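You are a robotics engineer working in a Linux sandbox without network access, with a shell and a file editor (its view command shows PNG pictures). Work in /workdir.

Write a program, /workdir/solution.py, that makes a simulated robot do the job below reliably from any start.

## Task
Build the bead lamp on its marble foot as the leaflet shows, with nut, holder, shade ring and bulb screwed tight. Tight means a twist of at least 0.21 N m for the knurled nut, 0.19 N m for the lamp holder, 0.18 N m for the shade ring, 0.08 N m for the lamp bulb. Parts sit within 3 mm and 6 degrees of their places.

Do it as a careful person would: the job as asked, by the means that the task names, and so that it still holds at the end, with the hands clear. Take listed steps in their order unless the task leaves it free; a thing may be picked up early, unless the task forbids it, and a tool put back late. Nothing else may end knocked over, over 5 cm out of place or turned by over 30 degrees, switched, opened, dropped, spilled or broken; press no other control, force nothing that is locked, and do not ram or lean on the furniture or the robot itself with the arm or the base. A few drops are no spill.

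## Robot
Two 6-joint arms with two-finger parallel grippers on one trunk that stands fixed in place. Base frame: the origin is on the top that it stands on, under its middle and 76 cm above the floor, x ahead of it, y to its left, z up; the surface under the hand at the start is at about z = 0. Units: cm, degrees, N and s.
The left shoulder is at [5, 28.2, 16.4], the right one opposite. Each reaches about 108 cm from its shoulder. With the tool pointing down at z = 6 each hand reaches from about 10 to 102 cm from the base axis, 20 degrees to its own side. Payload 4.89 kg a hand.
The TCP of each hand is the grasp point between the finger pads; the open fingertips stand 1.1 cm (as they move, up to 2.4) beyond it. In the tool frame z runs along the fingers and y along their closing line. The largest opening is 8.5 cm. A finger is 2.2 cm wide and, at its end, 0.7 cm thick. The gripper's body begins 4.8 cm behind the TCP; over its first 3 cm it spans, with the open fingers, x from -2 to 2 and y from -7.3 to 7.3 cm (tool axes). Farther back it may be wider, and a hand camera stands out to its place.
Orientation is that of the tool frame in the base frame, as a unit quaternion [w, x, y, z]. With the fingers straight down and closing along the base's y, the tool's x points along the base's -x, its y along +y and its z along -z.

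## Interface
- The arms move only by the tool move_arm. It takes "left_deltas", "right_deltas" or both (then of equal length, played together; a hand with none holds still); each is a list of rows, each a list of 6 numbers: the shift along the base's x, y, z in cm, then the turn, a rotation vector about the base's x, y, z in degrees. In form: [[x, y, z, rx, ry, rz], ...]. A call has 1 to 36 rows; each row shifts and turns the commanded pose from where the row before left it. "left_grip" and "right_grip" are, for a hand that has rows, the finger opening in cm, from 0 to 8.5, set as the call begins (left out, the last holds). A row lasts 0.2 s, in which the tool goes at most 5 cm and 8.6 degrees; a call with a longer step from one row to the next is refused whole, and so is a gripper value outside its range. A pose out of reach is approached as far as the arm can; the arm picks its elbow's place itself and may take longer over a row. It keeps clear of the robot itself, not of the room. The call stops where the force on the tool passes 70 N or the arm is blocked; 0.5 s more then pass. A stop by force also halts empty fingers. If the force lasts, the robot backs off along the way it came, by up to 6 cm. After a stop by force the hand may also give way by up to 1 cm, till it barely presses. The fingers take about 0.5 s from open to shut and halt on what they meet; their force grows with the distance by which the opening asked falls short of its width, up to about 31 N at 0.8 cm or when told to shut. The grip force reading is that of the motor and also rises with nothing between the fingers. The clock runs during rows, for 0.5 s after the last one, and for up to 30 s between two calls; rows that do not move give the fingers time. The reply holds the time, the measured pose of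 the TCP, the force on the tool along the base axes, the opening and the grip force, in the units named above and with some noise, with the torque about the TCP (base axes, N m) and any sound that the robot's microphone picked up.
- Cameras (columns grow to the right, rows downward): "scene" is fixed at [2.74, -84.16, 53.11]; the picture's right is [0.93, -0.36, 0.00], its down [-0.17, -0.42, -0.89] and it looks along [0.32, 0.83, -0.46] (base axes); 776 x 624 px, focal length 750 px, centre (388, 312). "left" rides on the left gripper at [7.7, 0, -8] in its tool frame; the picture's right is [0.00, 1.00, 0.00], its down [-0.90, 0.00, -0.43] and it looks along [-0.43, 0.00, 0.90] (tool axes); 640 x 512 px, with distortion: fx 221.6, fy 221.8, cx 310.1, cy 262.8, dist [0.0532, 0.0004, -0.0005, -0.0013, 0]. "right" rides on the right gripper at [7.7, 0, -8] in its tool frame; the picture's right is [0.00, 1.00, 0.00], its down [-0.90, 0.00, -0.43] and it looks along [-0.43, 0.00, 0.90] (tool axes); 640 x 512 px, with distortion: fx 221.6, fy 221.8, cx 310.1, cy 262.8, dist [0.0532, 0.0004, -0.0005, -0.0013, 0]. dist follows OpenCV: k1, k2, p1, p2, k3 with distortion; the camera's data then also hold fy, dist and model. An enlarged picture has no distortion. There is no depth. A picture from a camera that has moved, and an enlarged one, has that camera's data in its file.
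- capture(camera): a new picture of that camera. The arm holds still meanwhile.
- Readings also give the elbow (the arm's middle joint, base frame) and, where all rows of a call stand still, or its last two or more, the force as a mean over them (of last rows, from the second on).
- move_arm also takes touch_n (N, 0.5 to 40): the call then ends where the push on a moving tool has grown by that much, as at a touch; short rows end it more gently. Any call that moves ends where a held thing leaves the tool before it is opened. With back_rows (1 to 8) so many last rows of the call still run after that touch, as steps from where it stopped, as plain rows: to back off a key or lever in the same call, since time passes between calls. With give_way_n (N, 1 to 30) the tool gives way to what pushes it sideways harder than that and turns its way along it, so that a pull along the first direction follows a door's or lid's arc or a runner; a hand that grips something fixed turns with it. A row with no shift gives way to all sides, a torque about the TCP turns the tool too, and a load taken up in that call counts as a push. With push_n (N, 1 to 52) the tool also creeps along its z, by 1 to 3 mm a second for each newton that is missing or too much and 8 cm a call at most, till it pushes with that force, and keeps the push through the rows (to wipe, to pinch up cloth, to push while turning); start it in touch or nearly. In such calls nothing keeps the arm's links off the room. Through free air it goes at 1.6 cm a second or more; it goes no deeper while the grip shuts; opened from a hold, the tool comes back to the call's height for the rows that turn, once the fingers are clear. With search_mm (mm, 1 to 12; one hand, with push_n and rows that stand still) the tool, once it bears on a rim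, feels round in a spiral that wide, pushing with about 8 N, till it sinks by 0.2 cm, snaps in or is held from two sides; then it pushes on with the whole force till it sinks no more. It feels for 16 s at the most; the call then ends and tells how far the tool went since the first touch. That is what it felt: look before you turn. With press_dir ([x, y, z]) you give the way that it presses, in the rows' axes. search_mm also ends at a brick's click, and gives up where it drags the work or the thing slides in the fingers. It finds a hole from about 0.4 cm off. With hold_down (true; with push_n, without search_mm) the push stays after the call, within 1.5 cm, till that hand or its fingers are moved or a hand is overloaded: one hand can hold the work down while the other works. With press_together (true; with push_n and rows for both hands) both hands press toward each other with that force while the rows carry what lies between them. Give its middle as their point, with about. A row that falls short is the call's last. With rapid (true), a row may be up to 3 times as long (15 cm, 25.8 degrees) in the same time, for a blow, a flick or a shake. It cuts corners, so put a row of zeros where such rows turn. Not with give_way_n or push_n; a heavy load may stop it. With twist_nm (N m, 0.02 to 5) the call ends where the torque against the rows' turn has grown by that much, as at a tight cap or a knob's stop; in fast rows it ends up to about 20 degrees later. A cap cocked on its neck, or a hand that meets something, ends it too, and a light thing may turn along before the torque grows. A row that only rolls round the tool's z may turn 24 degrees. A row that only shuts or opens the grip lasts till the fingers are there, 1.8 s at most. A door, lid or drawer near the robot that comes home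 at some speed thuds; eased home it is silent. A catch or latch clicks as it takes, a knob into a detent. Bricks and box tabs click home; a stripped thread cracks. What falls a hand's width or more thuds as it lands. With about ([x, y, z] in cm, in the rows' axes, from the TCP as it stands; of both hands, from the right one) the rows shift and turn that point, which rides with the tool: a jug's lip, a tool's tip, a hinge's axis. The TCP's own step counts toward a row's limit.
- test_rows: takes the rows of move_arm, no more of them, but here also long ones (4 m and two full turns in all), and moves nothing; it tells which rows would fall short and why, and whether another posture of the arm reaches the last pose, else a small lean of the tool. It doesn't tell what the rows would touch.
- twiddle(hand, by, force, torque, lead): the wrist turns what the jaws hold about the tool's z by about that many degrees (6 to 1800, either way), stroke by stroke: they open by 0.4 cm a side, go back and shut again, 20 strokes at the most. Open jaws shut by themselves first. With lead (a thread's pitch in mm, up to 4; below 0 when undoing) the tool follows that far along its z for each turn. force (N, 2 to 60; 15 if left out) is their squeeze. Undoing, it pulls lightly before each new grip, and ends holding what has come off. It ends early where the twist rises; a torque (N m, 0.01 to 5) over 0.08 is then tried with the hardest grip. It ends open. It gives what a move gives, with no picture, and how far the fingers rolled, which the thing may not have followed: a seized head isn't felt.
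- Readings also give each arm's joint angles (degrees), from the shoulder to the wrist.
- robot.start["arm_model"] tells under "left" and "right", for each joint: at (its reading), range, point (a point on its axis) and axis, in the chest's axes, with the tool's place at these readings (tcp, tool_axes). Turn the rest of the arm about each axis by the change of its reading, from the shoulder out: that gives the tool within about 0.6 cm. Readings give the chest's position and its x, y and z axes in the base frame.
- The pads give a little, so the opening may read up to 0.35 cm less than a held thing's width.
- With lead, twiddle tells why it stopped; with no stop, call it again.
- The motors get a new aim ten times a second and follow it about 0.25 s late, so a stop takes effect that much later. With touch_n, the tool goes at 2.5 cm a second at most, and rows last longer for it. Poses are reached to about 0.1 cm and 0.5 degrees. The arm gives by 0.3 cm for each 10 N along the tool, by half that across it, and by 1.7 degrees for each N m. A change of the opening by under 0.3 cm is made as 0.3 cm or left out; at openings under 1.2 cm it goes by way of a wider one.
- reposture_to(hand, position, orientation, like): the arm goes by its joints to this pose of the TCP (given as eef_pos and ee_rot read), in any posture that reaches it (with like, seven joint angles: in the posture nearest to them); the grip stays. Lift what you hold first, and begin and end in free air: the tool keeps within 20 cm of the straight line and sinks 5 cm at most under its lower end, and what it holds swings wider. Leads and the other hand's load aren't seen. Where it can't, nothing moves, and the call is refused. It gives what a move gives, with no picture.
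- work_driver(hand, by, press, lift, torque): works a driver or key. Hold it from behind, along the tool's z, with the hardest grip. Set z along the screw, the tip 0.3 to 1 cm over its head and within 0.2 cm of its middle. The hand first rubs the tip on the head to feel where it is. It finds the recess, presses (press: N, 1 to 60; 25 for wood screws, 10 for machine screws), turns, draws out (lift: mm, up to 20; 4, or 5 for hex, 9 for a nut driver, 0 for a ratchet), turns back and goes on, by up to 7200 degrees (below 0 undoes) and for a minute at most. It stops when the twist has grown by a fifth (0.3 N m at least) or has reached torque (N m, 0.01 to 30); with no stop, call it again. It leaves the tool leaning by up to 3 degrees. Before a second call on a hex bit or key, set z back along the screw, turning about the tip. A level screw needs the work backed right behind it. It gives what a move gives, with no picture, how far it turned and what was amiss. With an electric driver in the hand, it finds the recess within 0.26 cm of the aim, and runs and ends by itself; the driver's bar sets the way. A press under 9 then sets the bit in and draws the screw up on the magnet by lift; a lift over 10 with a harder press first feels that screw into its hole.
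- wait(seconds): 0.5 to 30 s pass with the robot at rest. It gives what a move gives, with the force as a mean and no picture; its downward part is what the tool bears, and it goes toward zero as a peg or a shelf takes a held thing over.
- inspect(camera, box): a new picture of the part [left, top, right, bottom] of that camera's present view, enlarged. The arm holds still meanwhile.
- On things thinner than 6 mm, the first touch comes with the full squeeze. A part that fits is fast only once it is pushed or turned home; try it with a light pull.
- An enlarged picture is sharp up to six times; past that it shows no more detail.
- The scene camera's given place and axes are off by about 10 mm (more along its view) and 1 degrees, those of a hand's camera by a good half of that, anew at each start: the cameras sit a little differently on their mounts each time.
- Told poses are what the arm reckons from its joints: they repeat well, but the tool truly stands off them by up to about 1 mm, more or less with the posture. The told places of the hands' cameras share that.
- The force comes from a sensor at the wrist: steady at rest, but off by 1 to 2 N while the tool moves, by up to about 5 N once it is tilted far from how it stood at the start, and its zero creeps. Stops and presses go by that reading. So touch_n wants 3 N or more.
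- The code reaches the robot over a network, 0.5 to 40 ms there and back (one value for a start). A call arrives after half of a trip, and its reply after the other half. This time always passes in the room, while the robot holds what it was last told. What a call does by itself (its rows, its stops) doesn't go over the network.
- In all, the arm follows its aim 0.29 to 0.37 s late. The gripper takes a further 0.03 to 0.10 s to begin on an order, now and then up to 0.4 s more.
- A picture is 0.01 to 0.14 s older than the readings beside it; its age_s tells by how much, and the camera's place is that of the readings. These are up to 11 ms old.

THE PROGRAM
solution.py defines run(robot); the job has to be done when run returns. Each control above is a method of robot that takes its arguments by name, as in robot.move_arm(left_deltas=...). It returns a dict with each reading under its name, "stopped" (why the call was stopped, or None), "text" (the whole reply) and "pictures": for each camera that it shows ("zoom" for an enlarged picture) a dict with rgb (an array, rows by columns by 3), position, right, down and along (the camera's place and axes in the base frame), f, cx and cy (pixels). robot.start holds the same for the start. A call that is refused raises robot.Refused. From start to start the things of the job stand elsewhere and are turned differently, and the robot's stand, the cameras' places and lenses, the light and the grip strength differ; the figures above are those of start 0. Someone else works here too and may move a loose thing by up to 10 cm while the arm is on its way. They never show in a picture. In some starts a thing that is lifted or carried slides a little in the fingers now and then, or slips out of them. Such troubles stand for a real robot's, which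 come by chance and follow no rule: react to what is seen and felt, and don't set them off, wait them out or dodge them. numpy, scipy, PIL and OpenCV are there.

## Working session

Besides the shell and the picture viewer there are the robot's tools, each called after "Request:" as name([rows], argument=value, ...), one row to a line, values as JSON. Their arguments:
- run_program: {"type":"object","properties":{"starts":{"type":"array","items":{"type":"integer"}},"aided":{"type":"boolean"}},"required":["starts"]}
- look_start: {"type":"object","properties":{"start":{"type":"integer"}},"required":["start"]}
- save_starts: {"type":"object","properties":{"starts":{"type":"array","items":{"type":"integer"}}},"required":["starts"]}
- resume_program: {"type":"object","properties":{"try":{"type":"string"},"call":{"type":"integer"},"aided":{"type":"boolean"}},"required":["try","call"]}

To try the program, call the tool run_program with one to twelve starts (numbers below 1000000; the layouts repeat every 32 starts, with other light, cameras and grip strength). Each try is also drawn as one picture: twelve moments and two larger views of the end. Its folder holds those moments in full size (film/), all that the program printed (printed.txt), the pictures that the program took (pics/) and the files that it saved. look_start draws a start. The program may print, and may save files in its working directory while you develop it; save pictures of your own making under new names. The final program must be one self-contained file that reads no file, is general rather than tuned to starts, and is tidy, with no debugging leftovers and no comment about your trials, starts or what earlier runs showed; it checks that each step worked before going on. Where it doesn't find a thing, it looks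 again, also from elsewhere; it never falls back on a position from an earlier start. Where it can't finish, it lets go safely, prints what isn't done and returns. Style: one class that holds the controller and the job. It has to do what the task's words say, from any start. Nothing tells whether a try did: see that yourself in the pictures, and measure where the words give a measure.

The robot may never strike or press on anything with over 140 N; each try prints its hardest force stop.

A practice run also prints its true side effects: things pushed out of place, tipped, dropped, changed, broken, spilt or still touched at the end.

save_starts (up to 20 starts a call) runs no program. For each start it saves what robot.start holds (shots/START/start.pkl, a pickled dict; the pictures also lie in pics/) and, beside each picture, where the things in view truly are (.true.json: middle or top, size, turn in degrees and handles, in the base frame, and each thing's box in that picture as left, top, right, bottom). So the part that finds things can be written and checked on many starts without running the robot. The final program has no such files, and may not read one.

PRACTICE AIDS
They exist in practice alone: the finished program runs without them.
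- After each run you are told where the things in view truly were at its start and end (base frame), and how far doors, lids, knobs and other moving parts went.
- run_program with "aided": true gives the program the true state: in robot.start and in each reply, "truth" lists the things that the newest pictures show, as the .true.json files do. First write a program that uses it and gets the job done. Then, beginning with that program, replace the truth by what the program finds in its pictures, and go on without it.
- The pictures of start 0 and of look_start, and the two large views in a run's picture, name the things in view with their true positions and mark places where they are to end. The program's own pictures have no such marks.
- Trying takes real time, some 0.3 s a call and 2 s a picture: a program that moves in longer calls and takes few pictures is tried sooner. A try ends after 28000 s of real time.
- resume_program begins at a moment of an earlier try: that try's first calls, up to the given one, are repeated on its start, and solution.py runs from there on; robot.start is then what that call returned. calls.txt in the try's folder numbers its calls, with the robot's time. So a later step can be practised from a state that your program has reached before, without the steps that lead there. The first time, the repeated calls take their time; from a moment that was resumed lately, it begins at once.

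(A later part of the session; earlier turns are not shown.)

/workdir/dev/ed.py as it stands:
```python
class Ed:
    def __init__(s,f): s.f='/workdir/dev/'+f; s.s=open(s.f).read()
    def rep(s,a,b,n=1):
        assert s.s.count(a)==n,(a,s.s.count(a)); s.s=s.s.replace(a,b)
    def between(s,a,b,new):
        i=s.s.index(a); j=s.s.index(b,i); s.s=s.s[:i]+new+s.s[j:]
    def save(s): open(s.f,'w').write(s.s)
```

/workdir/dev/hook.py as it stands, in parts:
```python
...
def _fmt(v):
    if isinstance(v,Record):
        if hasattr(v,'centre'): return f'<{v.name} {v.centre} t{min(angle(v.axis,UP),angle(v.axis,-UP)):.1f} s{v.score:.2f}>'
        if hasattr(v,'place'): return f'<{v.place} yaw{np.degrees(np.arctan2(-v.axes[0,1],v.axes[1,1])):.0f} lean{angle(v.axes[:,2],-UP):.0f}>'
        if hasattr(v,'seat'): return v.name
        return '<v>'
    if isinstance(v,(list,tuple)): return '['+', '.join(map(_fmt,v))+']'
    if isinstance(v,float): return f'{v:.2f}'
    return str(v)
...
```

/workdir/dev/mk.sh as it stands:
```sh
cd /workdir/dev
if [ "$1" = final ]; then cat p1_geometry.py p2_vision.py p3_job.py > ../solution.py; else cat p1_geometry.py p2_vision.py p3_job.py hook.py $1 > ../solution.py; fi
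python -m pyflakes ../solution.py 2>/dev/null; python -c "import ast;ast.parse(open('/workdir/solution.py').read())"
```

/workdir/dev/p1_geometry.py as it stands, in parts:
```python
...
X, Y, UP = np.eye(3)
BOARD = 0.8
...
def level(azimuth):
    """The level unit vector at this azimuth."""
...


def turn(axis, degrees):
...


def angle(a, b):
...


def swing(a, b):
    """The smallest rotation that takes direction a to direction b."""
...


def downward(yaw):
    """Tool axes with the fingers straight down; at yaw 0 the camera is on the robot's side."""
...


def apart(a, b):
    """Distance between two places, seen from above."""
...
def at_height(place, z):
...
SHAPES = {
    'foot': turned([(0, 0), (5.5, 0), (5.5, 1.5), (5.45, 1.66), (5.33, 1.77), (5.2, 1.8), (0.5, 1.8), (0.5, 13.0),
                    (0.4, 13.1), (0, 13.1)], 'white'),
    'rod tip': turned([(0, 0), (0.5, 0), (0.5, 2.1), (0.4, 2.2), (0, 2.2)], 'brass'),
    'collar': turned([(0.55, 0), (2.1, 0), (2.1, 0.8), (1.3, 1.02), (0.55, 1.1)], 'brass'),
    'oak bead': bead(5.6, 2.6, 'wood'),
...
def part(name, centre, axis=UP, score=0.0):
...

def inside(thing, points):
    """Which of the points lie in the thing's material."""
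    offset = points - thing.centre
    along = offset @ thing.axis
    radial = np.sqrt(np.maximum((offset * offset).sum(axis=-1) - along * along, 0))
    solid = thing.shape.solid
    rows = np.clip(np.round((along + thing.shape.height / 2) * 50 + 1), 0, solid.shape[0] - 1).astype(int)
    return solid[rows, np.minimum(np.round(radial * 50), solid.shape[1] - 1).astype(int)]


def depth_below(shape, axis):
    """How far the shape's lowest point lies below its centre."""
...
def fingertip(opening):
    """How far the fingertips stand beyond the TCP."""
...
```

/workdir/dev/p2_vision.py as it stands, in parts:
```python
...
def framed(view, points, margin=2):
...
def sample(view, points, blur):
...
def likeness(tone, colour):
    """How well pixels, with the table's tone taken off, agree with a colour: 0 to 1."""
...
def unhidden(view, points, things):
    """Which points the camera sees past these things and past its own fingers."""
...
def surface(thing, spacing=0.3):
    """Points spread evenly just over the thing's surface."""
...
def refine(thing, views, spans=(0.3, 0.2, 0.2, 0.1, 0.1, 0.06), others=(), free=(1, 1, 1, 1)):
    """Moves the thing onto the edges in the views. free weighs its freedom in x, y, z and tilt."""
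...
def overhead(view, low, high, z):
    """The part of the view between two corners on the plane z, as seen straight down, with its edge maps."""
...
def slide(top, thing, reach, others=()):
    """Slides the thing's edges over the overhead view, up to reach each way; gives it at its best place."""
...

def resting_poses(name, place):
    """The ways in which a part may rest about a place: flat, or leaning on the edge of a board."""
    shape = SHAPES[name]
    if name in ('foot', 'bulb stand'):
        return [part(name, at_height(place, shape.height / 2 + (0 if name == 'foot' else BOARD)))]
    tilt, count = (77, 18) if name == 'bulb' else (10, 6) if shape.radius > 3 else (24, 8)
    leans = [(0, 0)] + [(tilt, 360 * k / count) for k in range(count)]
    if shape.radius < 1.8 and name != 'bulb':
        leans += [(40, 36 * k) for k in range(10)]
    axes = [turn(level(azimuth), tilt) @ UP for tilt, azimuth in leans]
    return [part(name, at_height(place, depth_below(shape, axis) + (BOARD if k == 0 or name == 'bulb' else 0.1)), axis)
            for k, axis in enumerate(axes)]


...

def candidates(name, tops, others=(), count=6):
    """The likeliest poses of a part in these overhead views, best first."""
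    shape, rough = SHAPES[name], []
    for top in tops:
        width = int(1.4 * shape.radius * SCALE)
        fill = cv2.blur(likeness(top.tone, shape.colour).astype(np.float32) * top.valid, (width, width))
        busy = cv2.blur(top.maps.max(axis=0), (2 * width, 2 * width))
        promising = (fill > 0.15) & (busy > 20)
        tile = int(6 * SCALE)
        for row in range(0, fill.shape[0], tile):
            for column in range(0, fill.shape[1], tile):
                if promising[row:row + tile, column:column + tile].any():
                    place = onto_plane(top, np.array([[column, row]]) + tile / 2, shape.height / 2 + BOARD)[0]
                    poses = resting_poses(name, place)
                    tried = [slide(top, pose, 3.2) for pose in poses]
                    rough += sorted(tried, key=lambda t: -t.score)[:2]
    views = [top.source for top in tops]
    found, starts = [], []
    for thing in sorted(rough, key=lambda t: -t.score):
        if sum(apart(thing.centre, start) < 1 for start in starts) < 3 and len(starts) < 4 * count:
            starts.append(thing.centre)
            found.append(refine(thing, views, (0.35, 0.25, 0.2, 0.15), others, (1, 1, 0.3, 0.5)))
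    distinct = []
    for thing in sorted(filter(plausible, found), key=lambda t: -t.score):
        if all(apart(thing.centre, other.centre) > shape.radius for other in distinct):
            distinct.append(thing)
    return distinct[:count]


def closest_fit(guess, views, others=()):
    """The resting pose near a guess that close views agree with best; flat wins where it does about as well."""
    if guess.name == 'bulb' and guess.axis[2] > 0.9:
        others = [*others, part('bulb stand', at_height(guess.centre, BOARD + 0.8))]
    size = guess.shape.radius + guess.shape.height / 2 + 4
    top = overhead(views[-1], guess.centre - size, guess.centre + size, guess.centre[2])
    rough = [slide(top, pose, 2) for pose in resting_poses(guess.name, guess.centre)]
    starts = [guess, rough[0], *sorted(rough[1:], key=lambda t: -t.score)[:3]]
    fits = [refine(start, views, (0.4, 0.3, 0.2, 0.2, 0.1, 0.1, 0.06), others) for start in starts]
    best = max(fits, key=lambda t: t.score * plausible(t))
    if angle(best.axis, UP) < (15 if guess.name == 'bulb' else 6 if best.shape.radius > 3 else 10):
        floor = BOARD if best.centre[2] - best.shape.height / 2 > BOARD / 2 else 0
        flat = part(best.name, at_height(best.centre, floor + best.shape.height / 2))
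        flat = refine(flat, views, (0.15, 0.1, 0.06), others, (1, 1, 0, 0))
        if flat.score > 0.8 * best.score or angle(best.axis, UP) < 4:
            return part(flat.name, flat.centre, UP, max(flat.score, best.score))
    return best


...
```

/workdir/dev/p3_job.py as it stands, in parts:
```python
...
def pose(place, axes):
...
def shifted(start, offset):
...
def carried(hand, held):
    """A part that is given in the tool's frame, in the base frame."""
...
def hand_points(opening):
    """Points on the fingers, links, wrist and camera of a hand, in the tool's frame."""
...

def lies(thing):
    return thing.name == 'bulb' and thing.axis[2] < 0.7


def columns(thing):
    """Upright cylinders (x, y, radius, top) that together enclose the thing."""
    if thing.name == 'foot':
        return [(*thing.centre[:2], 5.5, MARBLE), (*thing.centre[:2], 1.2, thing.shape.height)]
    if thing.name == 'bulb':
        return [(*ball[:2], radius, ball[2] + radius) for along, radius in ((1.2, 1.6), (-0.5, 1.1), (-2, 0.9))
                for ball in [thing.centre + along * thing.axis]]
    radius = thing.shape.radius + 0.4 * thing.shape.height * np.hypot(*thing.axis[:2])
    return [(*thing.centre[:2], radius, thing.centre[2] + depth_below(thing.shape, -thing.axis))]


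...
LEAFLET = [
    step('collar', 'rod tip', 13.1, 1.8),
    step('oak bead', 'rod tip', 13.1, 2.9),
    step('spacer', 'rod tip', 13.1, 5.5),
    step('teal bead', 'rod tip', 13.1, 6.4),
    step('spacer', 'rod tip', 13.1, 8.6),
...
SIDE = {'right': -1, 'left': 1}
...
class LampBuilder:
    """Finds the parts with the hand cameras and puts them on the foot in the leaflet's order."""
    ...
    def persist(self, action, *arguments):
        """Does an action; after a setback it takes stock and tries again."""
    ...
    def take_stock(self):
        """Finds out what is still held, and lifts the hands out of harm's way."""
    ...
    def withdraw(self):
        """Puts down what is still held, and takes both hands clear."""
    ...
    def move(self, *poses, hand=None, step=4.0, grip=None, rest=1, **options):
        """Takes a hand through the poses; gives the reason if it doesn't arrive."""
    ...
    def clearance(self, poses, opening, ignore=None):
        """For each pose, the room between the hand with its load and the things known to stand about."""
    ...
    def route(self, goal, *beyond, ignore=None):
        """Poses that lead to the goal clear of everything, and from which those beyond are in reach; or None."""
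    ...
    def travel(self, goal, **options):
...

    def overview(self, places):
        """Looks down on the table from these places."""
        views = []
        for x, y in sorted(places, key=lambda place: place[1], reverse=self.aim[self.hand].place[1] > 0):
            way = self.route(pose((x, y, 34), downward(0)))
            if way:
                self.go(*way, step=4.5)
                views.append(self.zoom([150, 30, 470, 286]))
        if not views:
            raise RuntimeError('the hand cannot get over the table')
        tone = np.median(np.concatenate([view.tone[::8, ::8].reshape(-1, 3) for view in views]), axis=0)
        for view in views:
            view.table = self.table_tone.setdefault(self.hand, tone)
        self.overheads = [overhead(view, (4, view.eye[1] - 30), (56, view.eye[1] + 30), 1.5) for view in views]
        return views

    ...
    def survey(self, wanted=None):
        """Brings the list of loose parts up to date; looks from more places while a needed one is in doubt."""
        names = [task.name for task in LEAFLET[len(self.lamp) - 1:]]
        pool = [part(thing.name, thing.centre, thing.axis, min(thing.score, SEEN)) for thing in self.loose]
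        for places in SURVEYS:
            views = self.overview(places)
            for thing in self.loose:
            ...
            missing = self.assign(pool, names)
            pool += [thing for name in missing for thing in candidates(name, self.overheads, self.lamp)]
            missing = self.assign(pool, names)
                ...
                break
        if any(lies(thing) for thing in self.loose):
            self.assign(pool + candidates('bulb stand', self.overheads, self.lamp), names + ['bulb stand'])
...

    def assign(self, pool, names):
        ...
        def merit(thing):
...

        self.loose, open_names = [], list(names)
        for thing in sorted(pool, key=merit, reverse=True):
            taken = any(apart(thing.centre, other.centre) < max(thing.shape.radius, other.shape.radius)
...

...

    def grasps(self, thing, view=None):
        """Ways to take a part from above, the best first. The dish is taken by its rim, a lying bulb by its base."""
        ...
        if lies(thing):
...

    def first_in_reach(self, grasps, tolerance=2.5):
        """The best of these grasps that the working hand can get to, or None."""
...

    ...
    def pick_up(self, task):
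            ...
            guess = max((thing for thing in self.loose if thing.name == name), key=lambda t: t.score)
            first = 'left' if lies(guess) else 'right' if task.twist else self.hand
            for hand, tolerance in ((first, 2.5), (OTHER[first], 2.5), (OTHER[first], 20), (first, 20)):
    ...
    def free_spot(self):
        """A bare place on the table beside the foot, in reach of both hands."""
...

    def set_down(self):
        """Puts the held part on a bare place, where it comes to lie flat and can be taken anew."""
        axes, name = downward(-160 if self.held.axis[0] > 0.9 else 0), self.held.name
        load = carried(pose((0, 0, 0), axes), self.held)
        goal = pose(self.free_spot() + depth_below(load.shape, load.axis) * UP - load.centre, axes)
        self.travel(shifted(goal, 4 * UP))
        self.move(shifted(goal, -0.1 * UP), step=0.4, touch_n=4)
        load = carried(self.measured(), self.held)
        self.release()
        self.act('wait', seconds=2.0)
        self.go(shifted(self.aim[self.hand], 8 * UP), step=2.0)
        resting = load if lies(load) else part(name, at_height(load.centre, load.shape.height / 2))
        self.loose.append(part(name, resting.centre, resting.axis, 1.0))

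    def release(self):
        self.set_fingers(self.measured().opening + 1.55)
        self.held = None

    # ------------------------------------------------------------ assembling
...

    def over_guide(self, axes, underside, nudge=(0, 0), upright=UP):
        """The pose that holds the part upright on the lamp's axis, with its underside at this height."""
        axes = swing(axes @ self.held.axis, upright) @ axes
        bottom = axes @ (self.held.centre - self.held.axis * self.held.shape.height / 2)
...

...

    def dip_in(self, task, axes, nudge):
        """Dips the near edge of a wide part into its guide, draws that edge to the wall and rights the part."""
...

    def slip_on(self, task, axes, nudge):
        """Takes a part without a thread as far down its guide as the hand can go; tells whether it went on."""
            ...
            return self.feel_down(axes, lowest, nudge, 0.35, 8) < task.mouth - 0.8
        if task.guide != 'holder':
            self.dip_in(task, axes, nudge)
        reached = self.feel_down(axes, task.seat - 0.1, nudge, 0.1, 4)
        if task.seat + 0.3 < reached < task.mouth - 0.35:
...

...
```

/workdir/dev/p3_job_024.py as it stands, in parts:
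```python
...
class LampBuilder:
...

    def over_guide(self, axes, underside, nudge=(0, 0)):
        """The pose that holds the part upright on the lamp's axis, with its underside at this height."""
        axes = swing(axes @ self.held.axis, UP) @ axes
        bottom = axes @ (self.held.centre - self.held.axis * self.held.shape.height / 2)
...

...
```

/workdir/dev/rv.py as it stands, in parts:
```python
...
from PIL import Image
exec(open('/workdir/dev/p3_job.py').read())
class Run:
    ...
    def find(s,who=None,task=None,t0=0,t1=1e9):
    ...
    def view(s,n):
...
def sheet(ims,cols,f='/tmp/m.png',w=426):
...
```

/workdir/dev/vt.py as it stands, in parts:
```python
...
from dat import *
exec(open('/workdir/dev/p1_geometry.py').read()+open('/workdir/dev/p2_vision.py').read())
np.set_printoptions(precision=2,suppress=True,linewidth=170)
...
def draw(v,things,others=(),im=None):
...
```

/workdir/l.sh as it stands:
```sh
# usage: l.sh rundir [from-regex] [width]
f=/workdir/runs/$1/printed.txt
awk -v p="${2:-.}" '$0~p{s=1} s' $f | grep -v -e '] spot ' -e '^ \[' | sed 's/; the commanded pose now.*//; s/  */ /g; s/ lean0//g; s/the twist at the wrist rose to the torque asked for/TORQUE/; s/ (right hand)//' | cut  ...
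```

View /tmp/m.png

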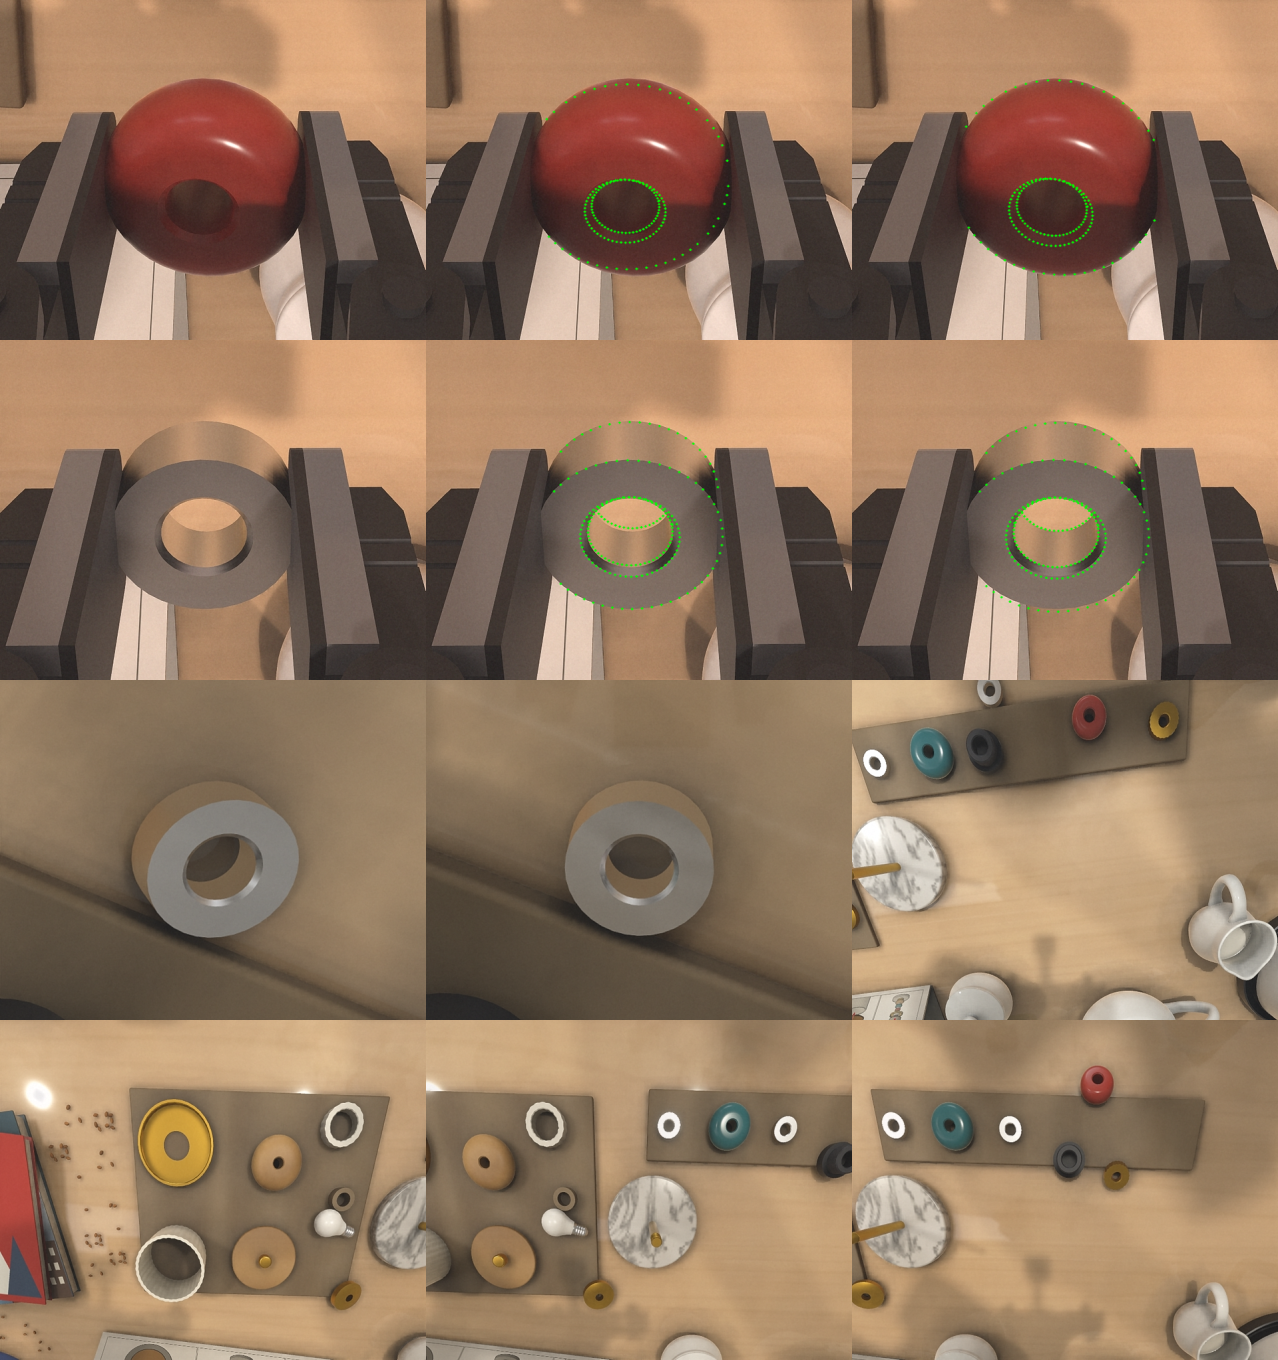

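```bash
cd /workdir/dev; cat > e_.py <<'E'
from ed import Ed
e=Ed('p2_vision.py')
e.between("def resting_poses","    shape = SHAPES[name]",'''def resting_poses(name, place, fallen=False):
    """The ways in which a part may rest about a place: flat, leaning on a board's edge or, after a fall, toppled."""
''')
e.rep("""    axes = [turn(level(azimuth), tilt)""","""    if fallen and name in ('spacer', 'nut', 'ring', 'shade'):
        leans += [(90, 20 * k) for k in range(9)]
    if fallen and name == 'holder':
        leans += [(102, 20 * k) for k in range(18)] + [(180, 0)]
    axes = [turn(level(azimuth), tilt)""")
e.rep("def candidates(name, tops, others=(), count=6):","def candidates(name, tops, others=(), fallen=False, count=6):")
e.rep("""                    poses = resting_poses(name, place)
                    tried = [slide(top, pose, 3.2) for pose in poses]
""","""                    tried = [slide(top, resting, 3.2) for resting in resting_poses(name, place, fallen)]
""")
e.rep("[slide(top, pose, 2) for pose in resting_poses(guess.name, guess.centre)]","[slide(top, resting, 2) for resting in resting_poses(guess.name, guess.centre, lies(guess))]")
e.save()
e=Ed('p1_geometry.py')
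e.rep("def inside(",'''def lies(thing):
    return thing.axis[2] < (0.7 if thing.name == 'bulb' else 0.5)


def inside(''')
e.save()
e=Ed('p3_job.py')
e.between("def lies(","def columns","")
e.rep("def columns(",'''def righting_slant(axis):
    """For a part's axis in the tool's frame: the slant of the hand that sets it down upright, and the tilt left."""
    tilt = np.degrees(np.arctan2(axis[0], -axis[2]))
    slant = np.clip(tilt, -30, 50) if abs(tilt) > 35 else 0
    return slant, abs(tilt - slant)


def columns(''')
e.between("    def dip_in(","    def slip_on(","")
e.rep("""        if task.guide != 'holder':
            self.dip_in(task, axes, nudge)
""","")
e.rep("nudge=(0, 0), upright=UP):","nudge=(0, 0)):")
e.rep("swing(axes @ self.held.axis, upright)","swing(axes @ self.held.axis, UP)")
e.rep("candidates(name, self.overheads, self.lamp)]","candidates(name, self.overheads, self.lamp, name == wanted)]")
e.rep("        if any(lies(thing) for thing in self.loose):","        if any(thing.name == 'bulb' and lies(thing) for thing in self.loose):")
e.rep("first = 'left' if lies(guess) else","first = 'left' if name == 'bulb' and lies(guess) else")
e.between("    def grasps(","    def first_in_reach",'''    def holds(self, thing):
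        """Where the fingertips may go on a part. The dish is taken by its rim, a lying bulb by its base."""
        def hold(tips, width, yaw, slant, drawback):
            return Record(tips=tips, width=width, axes=downward(yaw) @ turn(Y, slant), drawback=drawback)

        shape, lean = thing.shape, np.hypot(*thing.axis[:2])
        underside = thing.centre - thing.axis * shape.height / 2
        floor = thing.centre[2] - depth_below(shape, thing.axis)
        yaws = np.arange(-120, 181, 15) * -SIDE[self.hand]
        slants = (0, 22, -22) if apart(thing.centre, self.lamp[0].centre) < 12 else (0,)
        if not lies(thing):
            z = underside[2] + thing.axis[2] * shape.tips + 0.5 * lean
            tips = at_height(underside + thing.axis * (shape.tips + shape.height) / 2,
                             max(z, BOARD + 0.12) if lean else z)
            return [hold(tips + rim * level(yaw + 90), shape.grip, yaw, slant, abs(yaw) / 300 + abs(slant) / 10)
                    for yaw, slant, rim in product(yaws, slants, (4.0, -4.0) if thing.name == 'dish' else (0.0,))]
        heading = np.degrees(np.arctan2(thing.axis[1], thing.axis[0]))
        if thing.name == 'bulb':
            return [hold(at_height(underside + along * thing.axis, floor + 0.25), width, heading + about, slant,
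                         drawback + abs(slant) / 10) for slant in slants
                    for along, width, about, drawback in ((0.5, 1.35, 0, 0), (0.5, 1.35, 180, 9),
                                                          (4.0, shape.grip, 0, 14), (4.0, shape.grip, 180, 14))]
        waist = thing.centre + {'holder': -0.9, 'shade': 1.5}.get(thing.name, 0) * thing.axis
        holds = [hold(waist, 2 * shape.radius, yaw, slant, abs(slant) / 30) for slant in (50, 35, 0, -15, -30)
                 for yaw in ((heading, heading + 180) if lean > 0.5 else yaws)]
        for each in holds:
            tips = waist + 0.5 * each.axes[:, 2] - 1.1 * abs(each.axes[2, 0]) * UP
            each.tips = at_height(tips, max(tips[2], floor + 0.25))
            each.drawback += righting_slant(thing.axis @ each.axes)[1] / 10
        return holds

    def awkwardness(self, at, room):
        """A cost for a pose that leaves the hand little room, or takes it out among the things behind the work."""
        outermost = max(at.place[0] + at.axes[0] @ point for point in ((9, 0, -9), (0, 0, -20)))
        return 3 * max(1.2 - room, 0) + 0.3 * max(outermost - 42, 0)

    def grasps(self, thing, view=None):
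        """Ways to take a part from above, the best first. A close view shows where a board is in the fingers' way."""
        options = []
        for hold, spare in product(self.holds(thing), (1.6, 0.9)):
            axes, opening = hold.axes, min(hold.width + spare, 8.5)
            below_board = view and hold.tips[2] < BOARD + 0.1
            for sidestep in (0, 0.6, -0.6) if below_board and not lies(thing) else (0,):
                grasp = pose(hold.tips + 1.1 * abs(axes[2, 0]) * UP + axes @ (sidestep, 0, -fingertip(hold.width)), axes)
                room = self.clearance([grasp], opening, thing)[0]
                cost = (hold.drawback + self.awkwardness(grasp, room) + (1.6 - spare) + abs(sidestep)
                        + 12 * abs(axes[:, 1] @ thing.axis) + 0.02 * apart(grasp.place, (33, 0)))
                for failed in self.failed_grasps:
                    askew = np.linalg.norm(np.cross(axes[:, 1], failed.axes[:, 1]))
                    cost += max(1.5 - apart(grasp.place, failed.place) - 2 * askew, 0)
                if below_board:
                    fingers = hand_points(opening + 0.6)[:48] * [1.3, 1, 0] @ axes.T * [1, 1, 0]
                    brightness = (sample(view, at_height(grasp.place, BOARD) + fingers[None], 3)[0] - view.table)[:, 1]
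                    cost -= 5 * float(np.sort(brightness)[:8].mean())
                if room > -0.2:
                    options.append(Record(**vars(grasp), width=hold.width, opening=opening, cost=cost))
        return sorted(options, key=lambda option: option.cost)

''')
e.between("    def set_down(","        self.move(shifted(goal, -0.1 * UP)",'''    def set_down(self):
        """Puts the held part on a bare place, where it comes to lie flat and can be taken anew."""
        name, place, goals = self.held.name, self.free_spot(), []
        slant = 0 if name == 'bulb' else righting_slant(self.held.axis)[0]
        usual = -160 if name == 'bulb' and self.held.axis[0] > 0.7 else 0
        for yaw, share in product(range(-180, 180, 20), (1, 0.7) if slant else (1,)):
            axes = downward(usual + yaw) @ turn(Y, share * slant)
            load = carried(pose((0, 0, 0), axes), self.held)
            goal = pose(place + depth_below(load.shape, load.axis) * UP - load.centre, axes)
            room = self.clearance([goal], self.held_width + 1.6)[0]
            goal.cost = self.awkwardness(goal, room) + abs(yaw) / 100 - 10 * share
            goals.append(goal)
        goal = next((goal for goal in sorted(goals, key=lambda goal: goal.cost)
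                     if self.route(shifted(goal, 4 * UP), goal, shifted(goal, 8 * UP))), None)
        if not goal:
            raise RuntimeError(f'there is no way to put the {name} down')
        self.travel(shifted(goal, 4 * UP))
''')
e.save()
E
python e_.py; awk 'length>120{print FILENAME": "FNR}' p?_*[yn].py p3_job.py; cat > a_.py <<'E'
from rv import *
import time
np.set_printoptions(precision=2,suppress=True)
R=Run('028_start73'); N=R.find('overview',t0=127)
for a,b in((0,3),(3,8),(8,15)):
    views=[R.view(n) for n in N[a:b]]
    tops=[overhead(v,(4,v.eye[1]-30),(56,v.eye[1]+30),1.5) for v in views]
    for name in ('holder','spacer','nut','ring','shade'):
        t=time.time(); c=candidates(name,tops,views[0].lamp,True); print(name,f'{time.time()-t:.0f}s',*[f'{x.centre.round(1)} t{angle(x.axis,UP):.0f} s{x.score:.2f};' for x in c[:4]])
E
python a_.py
```

```text
p3_job.py: 506
holder 3s [40.  12.1  1.6] t104 s0.40; [ 19.4 -13.5   1.7] t168 s0.19; [22.1  4.5  2.3] t25 s0.15; [48.9 43.3  1.8] t107 s0.14;
spacer 5s [26.2  9.9  0.9] t15 s0.55; [17.2 -3.   1.1] t43 s0.54; [47.5 40.   1.3] t91 s0.42; [21.   5.   0.7] t11 s0.35;
nut 4s [22.9 29.1  1.2] t13 s0.66; [24.5  4.7  1.6] t94 s0.34; [ 25.2 -34.2   1.5] t91 s0.31; [26.2 10.   1.3] t8 s0.28;
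ring 3s [ 19.3 -13.5   1.7] t1 s0.76; [22.9 29.1  1.6] t15 s0.34; [46.3 40.7  2.1] t94 s0.30; [24.1  3.5  2. ] t92 s0.28;
shade 4s [ 31.2 -39.7   4.5] t12 s0.64; [44.5 33.6  4.3] t10 s0.29; [ 48.9 -11.5   3.9] t89 s0.29; [22.9 27.2  3.9] t91 s0.20;
holder 4s [40.  12.2  1.7] t103 s0.37; [49.4 42.6  1.6] t111 s0.20; [ 19.6 -13.6   1.7] t178 s0.19; [ 35.4 -50.    1.8] t103 s0.19;
spacer 7s [ 17.1 -32.6   1.3] t93 s0.53; [17.2 -3.1  1.2] t44 s0.53; [26.  10.   0.9] t27 s0.52; [50.6 32.8  1.3] t79 s0.35;
nut 7s [23.  29.2  1.3] t18 s0.65; [50.6 32.6  1.6] t81 s0.37; [26.3  9.9  0.9] t20 s0.25; [ 17.1 -32.5   1.5] t93 s0.24;
ring 5s [ 19.3 -13.5   1.7] t2 s0.73; [23.  29.   1.2] t2 s0.30; [ 28.2 -14.1   1.7] t27 s0.24; [ 28.  -38.    2.1] t89 s0.22;
shade 5s [ 31.2 -39.7   4.5] t12 s0.68; [48.8 36.7  4.5] t11 s0.29; [30.3 -6.   3.8] t92 s0.21; [ 35.2 -52.5   3.9] t90 s0.20;
holder 5s [40.  12.1  1.5] t103 s0.35; [ 37.3 -49.7   1.8] t106 s0.22; [ 19.8 -13.4   1.7] t177 s0.20; [ 32.7 -47.6   1.8] t106 s0.15;
spacer 10s [17.2 -3.1  1.2] t43 s0.55; [26.1 10.   0.9] t24 s0.49; [22.9 29.1  1.3] t5 s0.31; [22.  23.4  0.7] t20 s0.20;
nut 9s [22.9 29.1  1.2] t4 s0.60; [17.  -3.3  1.1] t27 s0.24; [26.2 10.   1.1] t4 s0.22; [22.7 23.5  1.1] t26 s0.14;
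ring 7s [ 19.4 -13.5   1.7] t1 s0.74; [ 19.1 -51.4   2.1] t92 s0.40; [22.8 29.1  1.1] t10 s0.26; [ 28.3 -13.6   1.7] t29 s0.25;
shade 7s [ 31.2 -39.7   4.6] t12 s0.63; [33.4 -5.2  4.3] t10 s0.16; [ 21.8 -31.5   4.4] t11 s0.10; [ 34.  -23.7   4.4] t11 s0.06;
```

```bash
cd /workdir/dev; cat > e_.py <<'E'
from ed import Ed
e=Ed('p3_job.py')
e.rep("""                grasp = pose(hold.tips + 1.1 * abs(axes[2, 0]) * UP + axes @ (sidestep, 0, -fingertip(hold.width)), axes)
""","""                grasp = pose(tips + axes @ (sidestep, 0, -fingertip(hold.width)), axes)
""")
e.rep("""            below_board = view and""","""            tips = hold.tips + 1.1 * abs(axes[2, 0]) * UP
            below_board = view and""")
e.rep("sorted(pool, key=merit, reverse=True)","sorted(pool, key=lambda thing: 0.1 * (lies(thing) and thing.name != 'bulb') - merit(thing))")
e.save()
E
python e_.py; cat > toppletest.py <<'E'

# dev: topple parts on purpose, then let the program stand them up again
_holds=LampBuilder.holds; _rs=righting_slant
def _topple(self,task,twice=False):
    global righting_slant
    def holds(s,thing):
        H=_holds(s,thing)
        if lies(thing):
            H=[h for h in H if (thing.axis@h.axes)[2]>0.4 and (thing.axis@h.axes)[0]<0]
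            for h in H: h.drawback=-5*(thing.axis@h.axes)[2]
            return H
        H=[h for h in H if abs(h.axes[2,0])<0.01]
        for h in H: h.axes=h.axes@turn(Y,-30)
        return H
    for k in range(1+twice):
        LampBuilder.holds=holds
        try: self.persist(self.pick_up,task)
        finally: LampBuilder.holds=_holds
        righting_slant=lambda a:(56-8*k,0)
        try: self.set_down()
        finally: righting_slant=_rs
    self.loose=[t for t in self.loose if t.name!=task.name]
def _run3(self):
    self.persist(self.prepare)
    odd=self.lamp[0].centre[1]>-5
    for k,twice in ([(7,0),(9,0),(11,0)] if odd else [(7,1),(6,0),(11,0)]):
        task=LEAFLET[k]; self.to_do=[task]
        try:
            _topple(self,task,twice); print('TOPPLED',task.name)
            self.persist(self.fetch,task,downward(0)); print('RIGHTED',task.name)
            self.set_down()
        except RuntimeError as t:
            print('FAILED',t); self.take_stock()
            if self.held: self.release()
    self.withdraw()
LampBuilder.run=_run3
E
sed -i "s/t{min(angle(v.axis,UP),angle(v.axis,-UP)):.1f}/t{(lambda a:180-a if a>150 else a)(angle(v.axis,UP)):.1f}/" hook.py; bash mk.sh toppletest.py
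```

```text
(no output)
```

Request:
run_program(starts=[67,89], aided=true)

```text
start 67: the program ran to its end; ended at 620 s after 454 calls; force stops 0; side effects: lamp shade is still touched; picture: runs/029_start67/film.png
truly, at the start (base frame, cm): lamp collar middle [44.6, -15.4, 1.3], turned 148.0 degrees; oak bead middle [34.4, -29.4, 2.1], turned 95.0 degrees; lamp spacer middle [18.2, 4.2, 1.1], turned -30.0 degrees; teal bead middle [25.3, 1.2, 1.9], turned -174.0 degrees; lamp spacer middle [21.0, -9.1, 1.3], turned -7.0 degrees; red bead middle [20.7, 15.4, 1.7], turned -84.0 degrees; shade dish middle [29.6, -39.9, 1.4], turned -84.0 degrees; opal shade middle [43.3, -44.4, 4.4], turned -113.0 degrees; shade lid middle [43.6, -27.0, 2.2], turned 85.0 degrees; knurled nut middle [20.0, 21.6, 1.3], turned -84.0 degrees; lamp holder middle [24.1, 6.9, 2.4], turned -112.0 degrees; shade ring middle [26.2, -27.3, 1.6], turned 89.0 degrees; lamp bulb middle [36.7, -18.5, 2.0], turned 63.0 degrees; lid middle [66.9, 2.0, 10.7], turned 96.0 degrees; teapot lid middle [56.6, 20.3, 12.9], turned 116.0 degrees; tea tin middle [66.9, 2.0, 5.7], turned 96.0 degrees
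truly, at the end (base frame, cm): lamp collar middle [44.6, -15.4, 1.3], turned 148.0 degrees; oak bead middle [34.4, -29.4, 2.1], turned 95.0 degrees; lamp spacer middle [18.2, 4.2, 1.1], turned -29.0 degrees; teal bead middle [25.3, 1.2, 1.9], turned -174.0 degrees; lamp spacer middle [21.0, -9.1, 1.3], turned -7.0 degrees; red bead middle [20.7, 15.4, 1.7], turned -84.0 degrees; shade dish middle [29.6, -39.9, 1.4], turned -84.0 degrees; opal shade middle [31.3, 13.2, 6.7], turned 101.0 degrees; shade lid middle [43.6, -27.0, 2.2], turned 85.0 degrees; knurled nut middle [42.1, 11.9, 0.5], turned 19.0 degrees; lamp holder middle [37.0, 5.3, 1.7], turned -15.0 degrees; shade ring middle [26.2, -27.3, 1.6], turned 89.0 degrees; lamp bulb middle [36.7, -18.5, 2.0], turned 63.0 degrees; lamp bead board middle [21.7, 6.5, 0.4], turned -84.0 degrees; milk jug middle [40.0, 30.8, 5.0], turned -162.0 degrees; lamp foot middle [33.9, -9.2, 6.6], turned -84.0 degrees
truly, parts that move: kettle lid turns from 0 (shut) to 82 (open) degrees: -0 at the start, -0 to -0 on the way, -0 at the end
3.21  4.5 ] t0.0 s0.44>, <[31.22 13.21  6.43] yaw-0 lean0>] -> True right o7.36 <shade [0.   0.   1.97] t0.1 s0.44>
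Traceback (most recent call last):
  File "solution.py", line 1497, in run
    try: _run(robot)
         ~~~~^^^^^^^
  File "solution.py", line 1432, in run
    LampBuilder(robot).run()
    ~~~~~~~~~~~~~~~~~~~~~~^^
  File "solution.py", line 1529, in _run3
    self.persist(self.fetch,task,downward(0)); print('RIGHTED',task.name)
    ~~~~~~~~~~~~^^^^^^^^^^^^^^^^^^^^^^^^^^^^^
  File "solution.py", line 640, in persist
    return action(*arguments)
  File "solution.py", line 1265, in fetch
    self.travel(self.sighting_pose(task, axes))
                ~~~~~~~~~~~~~~~~~~^^^^^^^^^^^^
  File "solution.py", line 1182, in sighting_pose
    guide, shape = self.guide_of(task), self.held.shape
                   ~~~~~~~~~~~~~^^^^^^
  File "solution.py", line 1178, in guide_of
    return next(thing for thing in self.lamp if thing.name == task.guide)
StopIteration
cpu 134.462722675

start 89: the program ran to its end; ended at 318 s after 237 calls; force stops 0; side effects: lamp ring is still touched; picture: runs/029_start89/film.png
truly, at the start (base frame, cm): lamp collar middle [44.0, -5.9, 1.2], turned 9.0 degrees; oak bead middle [27.9, -17.2, 2.1], turned 177.0 degrees; lamp spacer middle [24.5, 15.6, 1.3], turned -92.0 degrees; teal bead middle [24.4, 9.4, 1.9], turned -92.0 degrees; lamp spacer middle [24.2, 2.9, 1.3], turned -92.0 degrees; red bead middle [20.6, 24.9, 1.3], turned -74.0 degrees; shade dish middle [26.1, -28.5, 1.4], turned -92.0 degrees; opal shade middle [38.4, -29.0, 4.5], turned -92.0 degrees; shade lid middle [38.7, -17.8, 2.2], turned -92.0 degrees; knurled nut middle [29.1, 27.6, 1.0], turned -96.0 degrees; lamp holder middle [27.5, 22.0, 2.4], turned 48.0 degrees; shade ring middle [24.2, -10.4, 1.6], turned -92.0 degrees; lamp bulb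 middle [34.6, -9.4, 2.1], turned 70.0 degrees; teapot lid middle [61.2, 27.4, 12.9], turned 108.0 degrees; teapot middle [61.3, 27.1, 5.9], turned 108.0 degrees; leaflet middle [62.4, -21.2, 13.3], turned -98.0 degrees
truly, at the end (base frame, cm): lamp collar middle [44.0, -5.9, 1.2], turned 9.0 degrees; lamp spacer middle [24.5, 15.6, 1.3], turned -92.0 degrees; teal bead middle [24.4, 9.4, 1.9], turned -92.0 degrees; lamp spacer middle [24.2, 2.9, 1.3], turned -92.0 degrees; red bead middle [20.6, 24.9, 1.3], turned -74.0 degrees; opal shade middle [38.4, -29.0, 4.5], turned -92.0 degrees; knurled nut middle [29.1, 27.6, 1.0], turned -96.0 degrees; lamp holder middle [40.5, 24.3, 1.6], turned -15.0 degrees; shade ring middle [34.6, 15.4, 3.8], turned -28.0 degrees; lamp bulb middle [34.5, -9.3, 2.0], turned 98.0 degrees; lamp bead board middle [24.6, 18.6, 0.4], turned -92.0 degrees; lamp foot middle [34.6, 1.3, 6.6], turned -92.0 degrees; sugar bowl lid middle [53.7, 7.3, 7.6], turned 88.0 degrees; sugar bowl middle [53.7, 7.3, 3.3], turned 88.0 degrees; milk jug middle [46.1, 40.0, 5.0], turned -172.0 degrees; teapot middle [61.3, 27.1, 5.9], turned 108.0 degrees
truly, parts that move: kettle lid turns from 0 (shut) to 82 (open) degrees: -0 at the start, -0 to -0 on the way, -0 at the end
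5.43  0.8 ] t0.0 s0.65>, <[34.65 15.43  2.83] yaw-0 lean0>] -> True right o4.0 <ring [-0.01  0.    2.  ] t0.3 s0.65>
Traceback (most recent call last):
  File "solution.py", line 1497, in run
    try: _run(robot)
         ~~~~^^^^^^^
  File "solution.py", line 1432, in run
    LampBuilder(robot).run()
    ~~~~~~~~~~~~~~~~~~~~~~^^
  File "solution.py", line 1529, in _run3
    self.persist(self.fetch,task,downward(0)); print('RIGHTED',task.name)
    ~~~~~~~~~~~~^^^^^^^^^^^^^^^^^^^^^^^^^^^^^
  File "solution.py", line 640, in persist
    return action(*arguments)
  File "solution.py", line 1265, in fetch
    self.travel(self.sighting_pose(task, axes))
                ~~~~~~~~~~~~~~~~~~^^^^^^^^^^^^
  File "solution.py", line 1182, in sighting_pose
    guide, shape = self.guide_of(task), self.held.shape
                   ~~~~~~~~~~~~~^^^^^^
  File "solution.py", line 1178, in guide_of
    return next(thing for thing in self.lamp if thing.name == task.guide)
StopIteration
cpu 46.753737938
```

```bash
cd /workdir; for s in 89 67; do echo == $s; bash l.sh 029_start$s 'TOPPLED' 400 | grep -v -e sight_ -e '^ ' | sed -E 's/examine \[<[^>]*>, <[^>]*>\]/ex/; s/close_on \[<[^>]*>, <\[[^]]*\]/close/; s/\|[0-9]+\]/]/; s/, <v>//; s/act move_arm//; s/ F \[.*stopped in row [0-9]+//' | awk '/survey/{match($0,/\[[a-z ]+\]/); n=substr($0,RSTART+1,RLENGTH-2); match($0,n"\\([^)]*\\)"); print $1,"survey",substr($0,RSTART,RLENGTH); next}{print}' | cut -c1-130; done
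```

```text
== 89
TOPPLED holder
[149] survey holder(38,16 t102 s0.50)
[160] ex -> [<holder [37.59 15.78 1.73] t102.8 s0.66>] TRUE d[-0.11 0.08 0.03] t103
[170] close yaw-100 lean30>] -> True right o3.61 <holder [0.88 0. 1.48] t107.3 s0.66>
[183]  right [39.68, 25.66, 2.48]: touch
[189] set_down [] -> None 
[196] ex -> [<holder [39.96 25.32 1.6 ] t0.0 s0.59>] TRUE d[-0.04 -0.08 0. ] t0
[204] close yaw-0>] -> True right o2.64 <holder [0.08 0. 2.53] t0.2 s0.59>
RIGHTED holder
[224] set_down [] -> None 
[229] ex -> [<ring [ 24.25 -10.49 1.6 ] t0.0 s0.76>] TRUE d[ 0.05 -0.09 0. ] t0
[238] close yaw-30 lean30>] -> True right o4.0 <ring [0.08 0. 2.55] t149.9 s0.76>
[258] set_down [] -> None 
TOPPLED ring
[268] survey ring(43,12 t94 s0.48)
[280] ex -> [<ring [43.18 12.15 2.02] t90.0 s0.62>] TRUE d[0.08 0.05 0.02] t90
[288] close yaw120 lean30>] -> True right o3.92 <ring [0. 0. 1.75] t120.0 s0.62>
[303] set_down [] -> None 
[309] ex -> [<ring [34.65 15.43 0.8 ] t0.0 s0.65>] 
[316] close yaw-0>] -> True right o4.0 <ring [-0.01 0. 2. ] t0.3 s0.65>
Traceback (most recent call last):
StopIteration
cpu 46.753737938 
== 67
TOPPLED shade
[545] survey shade(46,15 t90 s0.69)
[562] ex -> [<shade [46. 14.85 3.81] t90.1 s0.64>] TRUE d[-0. -0.05 0.01] t90
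[568]  right [46.73, 13.01, 5.42]: touch
[568] close yaw112 lean30>] -> False right o8.51 None
[576] ex -> [<shade [45.98 14.9 3.8 ] t90.1 s0.64>] TRUE d[-0.02 0. -0. ] t90
[585] close yaw112 lean30>] -> True right o7.43 <shade [-1.28 0. 1.68] t119.9 s0.64>
[597]  right [31.07, 13.34, 6.42]: touch
[603] set_down [] -> None 
[609] ex -> [<shade [31.22 13.21 4.5 ] t0.0 s0.44>] TRUE d[-0.08 0.01 0.8 ] t180
[618] close yaw-0>] -> True right o7.36 <shade [0. 0. 1.97] t0.1 s0.44>
Traceback (most recent call last):
StopIteration
cpu 134.462722675 
```

```bash
cd /workdir; cat > m.sh <<'E'
# very compact log: m.sh rundir from-regex
bash /workdir/l.sh $1 "${2:-.}" 600 | grep -v -e lifting_force -e 'twiddle.*900.0' | sed -E 's/examine \[<[^>]*>, <[^>]*>\]/ex/; s/close_on \[<[^>]*>, <\[[^]]*\]/close/; s/\|[0-9]+\]/]/; s/, <v>//; s/act move_arm//; s/ F \[.*stopped in row [0-9]+//; s/sight_load \[\] ->/load/; s/sight_guide \[[a-z ]*\] ->/guide/; s/ \[\] -> None//; s/TRUE //' | awk '/\] survey \[[a-z]/{match($0,/\[[a-z ]+\]/); n=substr($0,RSTART+1,RLENGTH-2); match($0,n"\\([^)]*\\)"); print $1,"survey",substr($0,RSTART,RLENGTH); next}{print}' | cut -c1-${3:-130}
E
bash m.sh 029_start67 examine | sed '/TOPPLED shade/q'; cd dev; cat > a_.py <<'E'
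from rv import *
R=Run('029_start67'); ims=[]
for n in R.find('examine','holder')[2:8]+R.find('examine','shade')[-2:]:
    v=R.view(n); ims.append(v.rgb)
sheet(ims,4,w=300)
E
python a_.py
```

```text
[122] ex -> [<holder [24.08 6.88 2.4 ] t0.0 s0.67>] d[-0.02 -0.02 0. ] t0
[129] close yaw-45 lean30>] -> True right o2.72 <holder [0.4 0. 3. ] t29.9 s0.67>
[146] set_down 
Setback: neither hand can get to the holder
[171] survey holder(37,5 t103 s0.43)
Setback: neither hand can get to the holder
[214] survey holder(37,5 t102 s0.51)
Setback: neither hand can get to the holder
Setback: the holder is not to be seen
Setback: the holder is not to be seen
Setback: the holder is not to be seen
FAILED the holder is not to be seen
[474] ex -> [<nut [19.9 21.6 1.3] t0.0 s0.67>] d[-0.1 0. 0. ] t0
[482] close yaw-15 lean30>] -> True right o2.75 <nut [0.16 0. 2.69] t29.9 s0.67>
[489]  right [42.53, 16.46, 7.45]: the held thing left the tool; the commanded pose is now the measured one
FAILED stopped in row 23: the held thing left the tool; the commanded pose is now the measured one
[507] ex -> [<shade [ 43.27 -44.36 4.41] t11.6 s0.73>] d[-0.03 0.04 0.01] t11
[516] close yaw-75 lean30>] -> True right o7.49 <shade [0.99 0. 2.27] t138.4 s0.73>
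[528]  right [42.42, 16.11, 8.2]: touch
[534] set_down 
TOPPLED shade
```

```bash
cd /workdir/dev; cat > a_.py <<'E'
from rv import *
np.set_printoptions(precision=2,suppress=True)
ims=[]
for run in ('029_start67','024_start46'):
    R=Run(run); V=[R.view(n) for n in R.find('examine','shade')[-2:]]
    g=[t for t in V[0].loose if t.name=='shade'][0]
    f=closest_fit(g,V,V[0].lamp); T=[t for t in V[1].truth if t['name']=='opal shade'][0]
    t=refine(part('shade',T['centre']),V); print(g.centre,f.centre,f.score,t.centre,t.axis,t.score,T)
    ims+=[draw(v,[t]) for v in V]
    for v in V:
        skin=surface(t,0.7); seen = skin[unhidden(v, skin, [t]) & framed(v, skin)]
        s=sample(v, seen[None], 1)[0] - v.table; print(likeness(s,'white').mean(), np.median(s[:,0]-s[:,1]),np.median(s[:,2]-s[:,1]),np.median(s[:,1]))
sheet(ims,4,w=380)
E
python a_.py
```

```text
[30.83 13.75  3.7 ] [31.22 13.21  4.5 ] 0.43569460991272285 [31.23 13.22  3.73] [0.01 0.   1.  ] 0.596459666545058 {'name': 'opal shade', 'centre': [31.3, 13.2, 3.7], 'size': [7.5, 7.5, 7.4], 'yaw': 101.0, 'tilt': 180, 'foot_top_z': [0.0, 7.4]}
0.6082634540222852 -0.04928398 0.072846174 -0.112466335
0.5805115299497638 -0.048691273 0.07335091 -0.19345784
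[34.17  1.64  3.7 ] [34.39  1.78  3.7 ] 0.4112502475272015 [34.38  1.77  3.67] [0.01 0.   1.  ] 0.4073819351031627 {'name': 'opal shade', 'centre': [34.4, 1.7, 3.7], 'size': [7.5, 7.5, 7.4], 'yaw': -78.0, 'tilt': 0, 'foot_top_z': [0.0, 7.4]}
0.36698855496795246 0.00048542023 0.027054787 -0.25264215
0.40872111151151963 -0.00818634 0.046465397 -0.3139081
```

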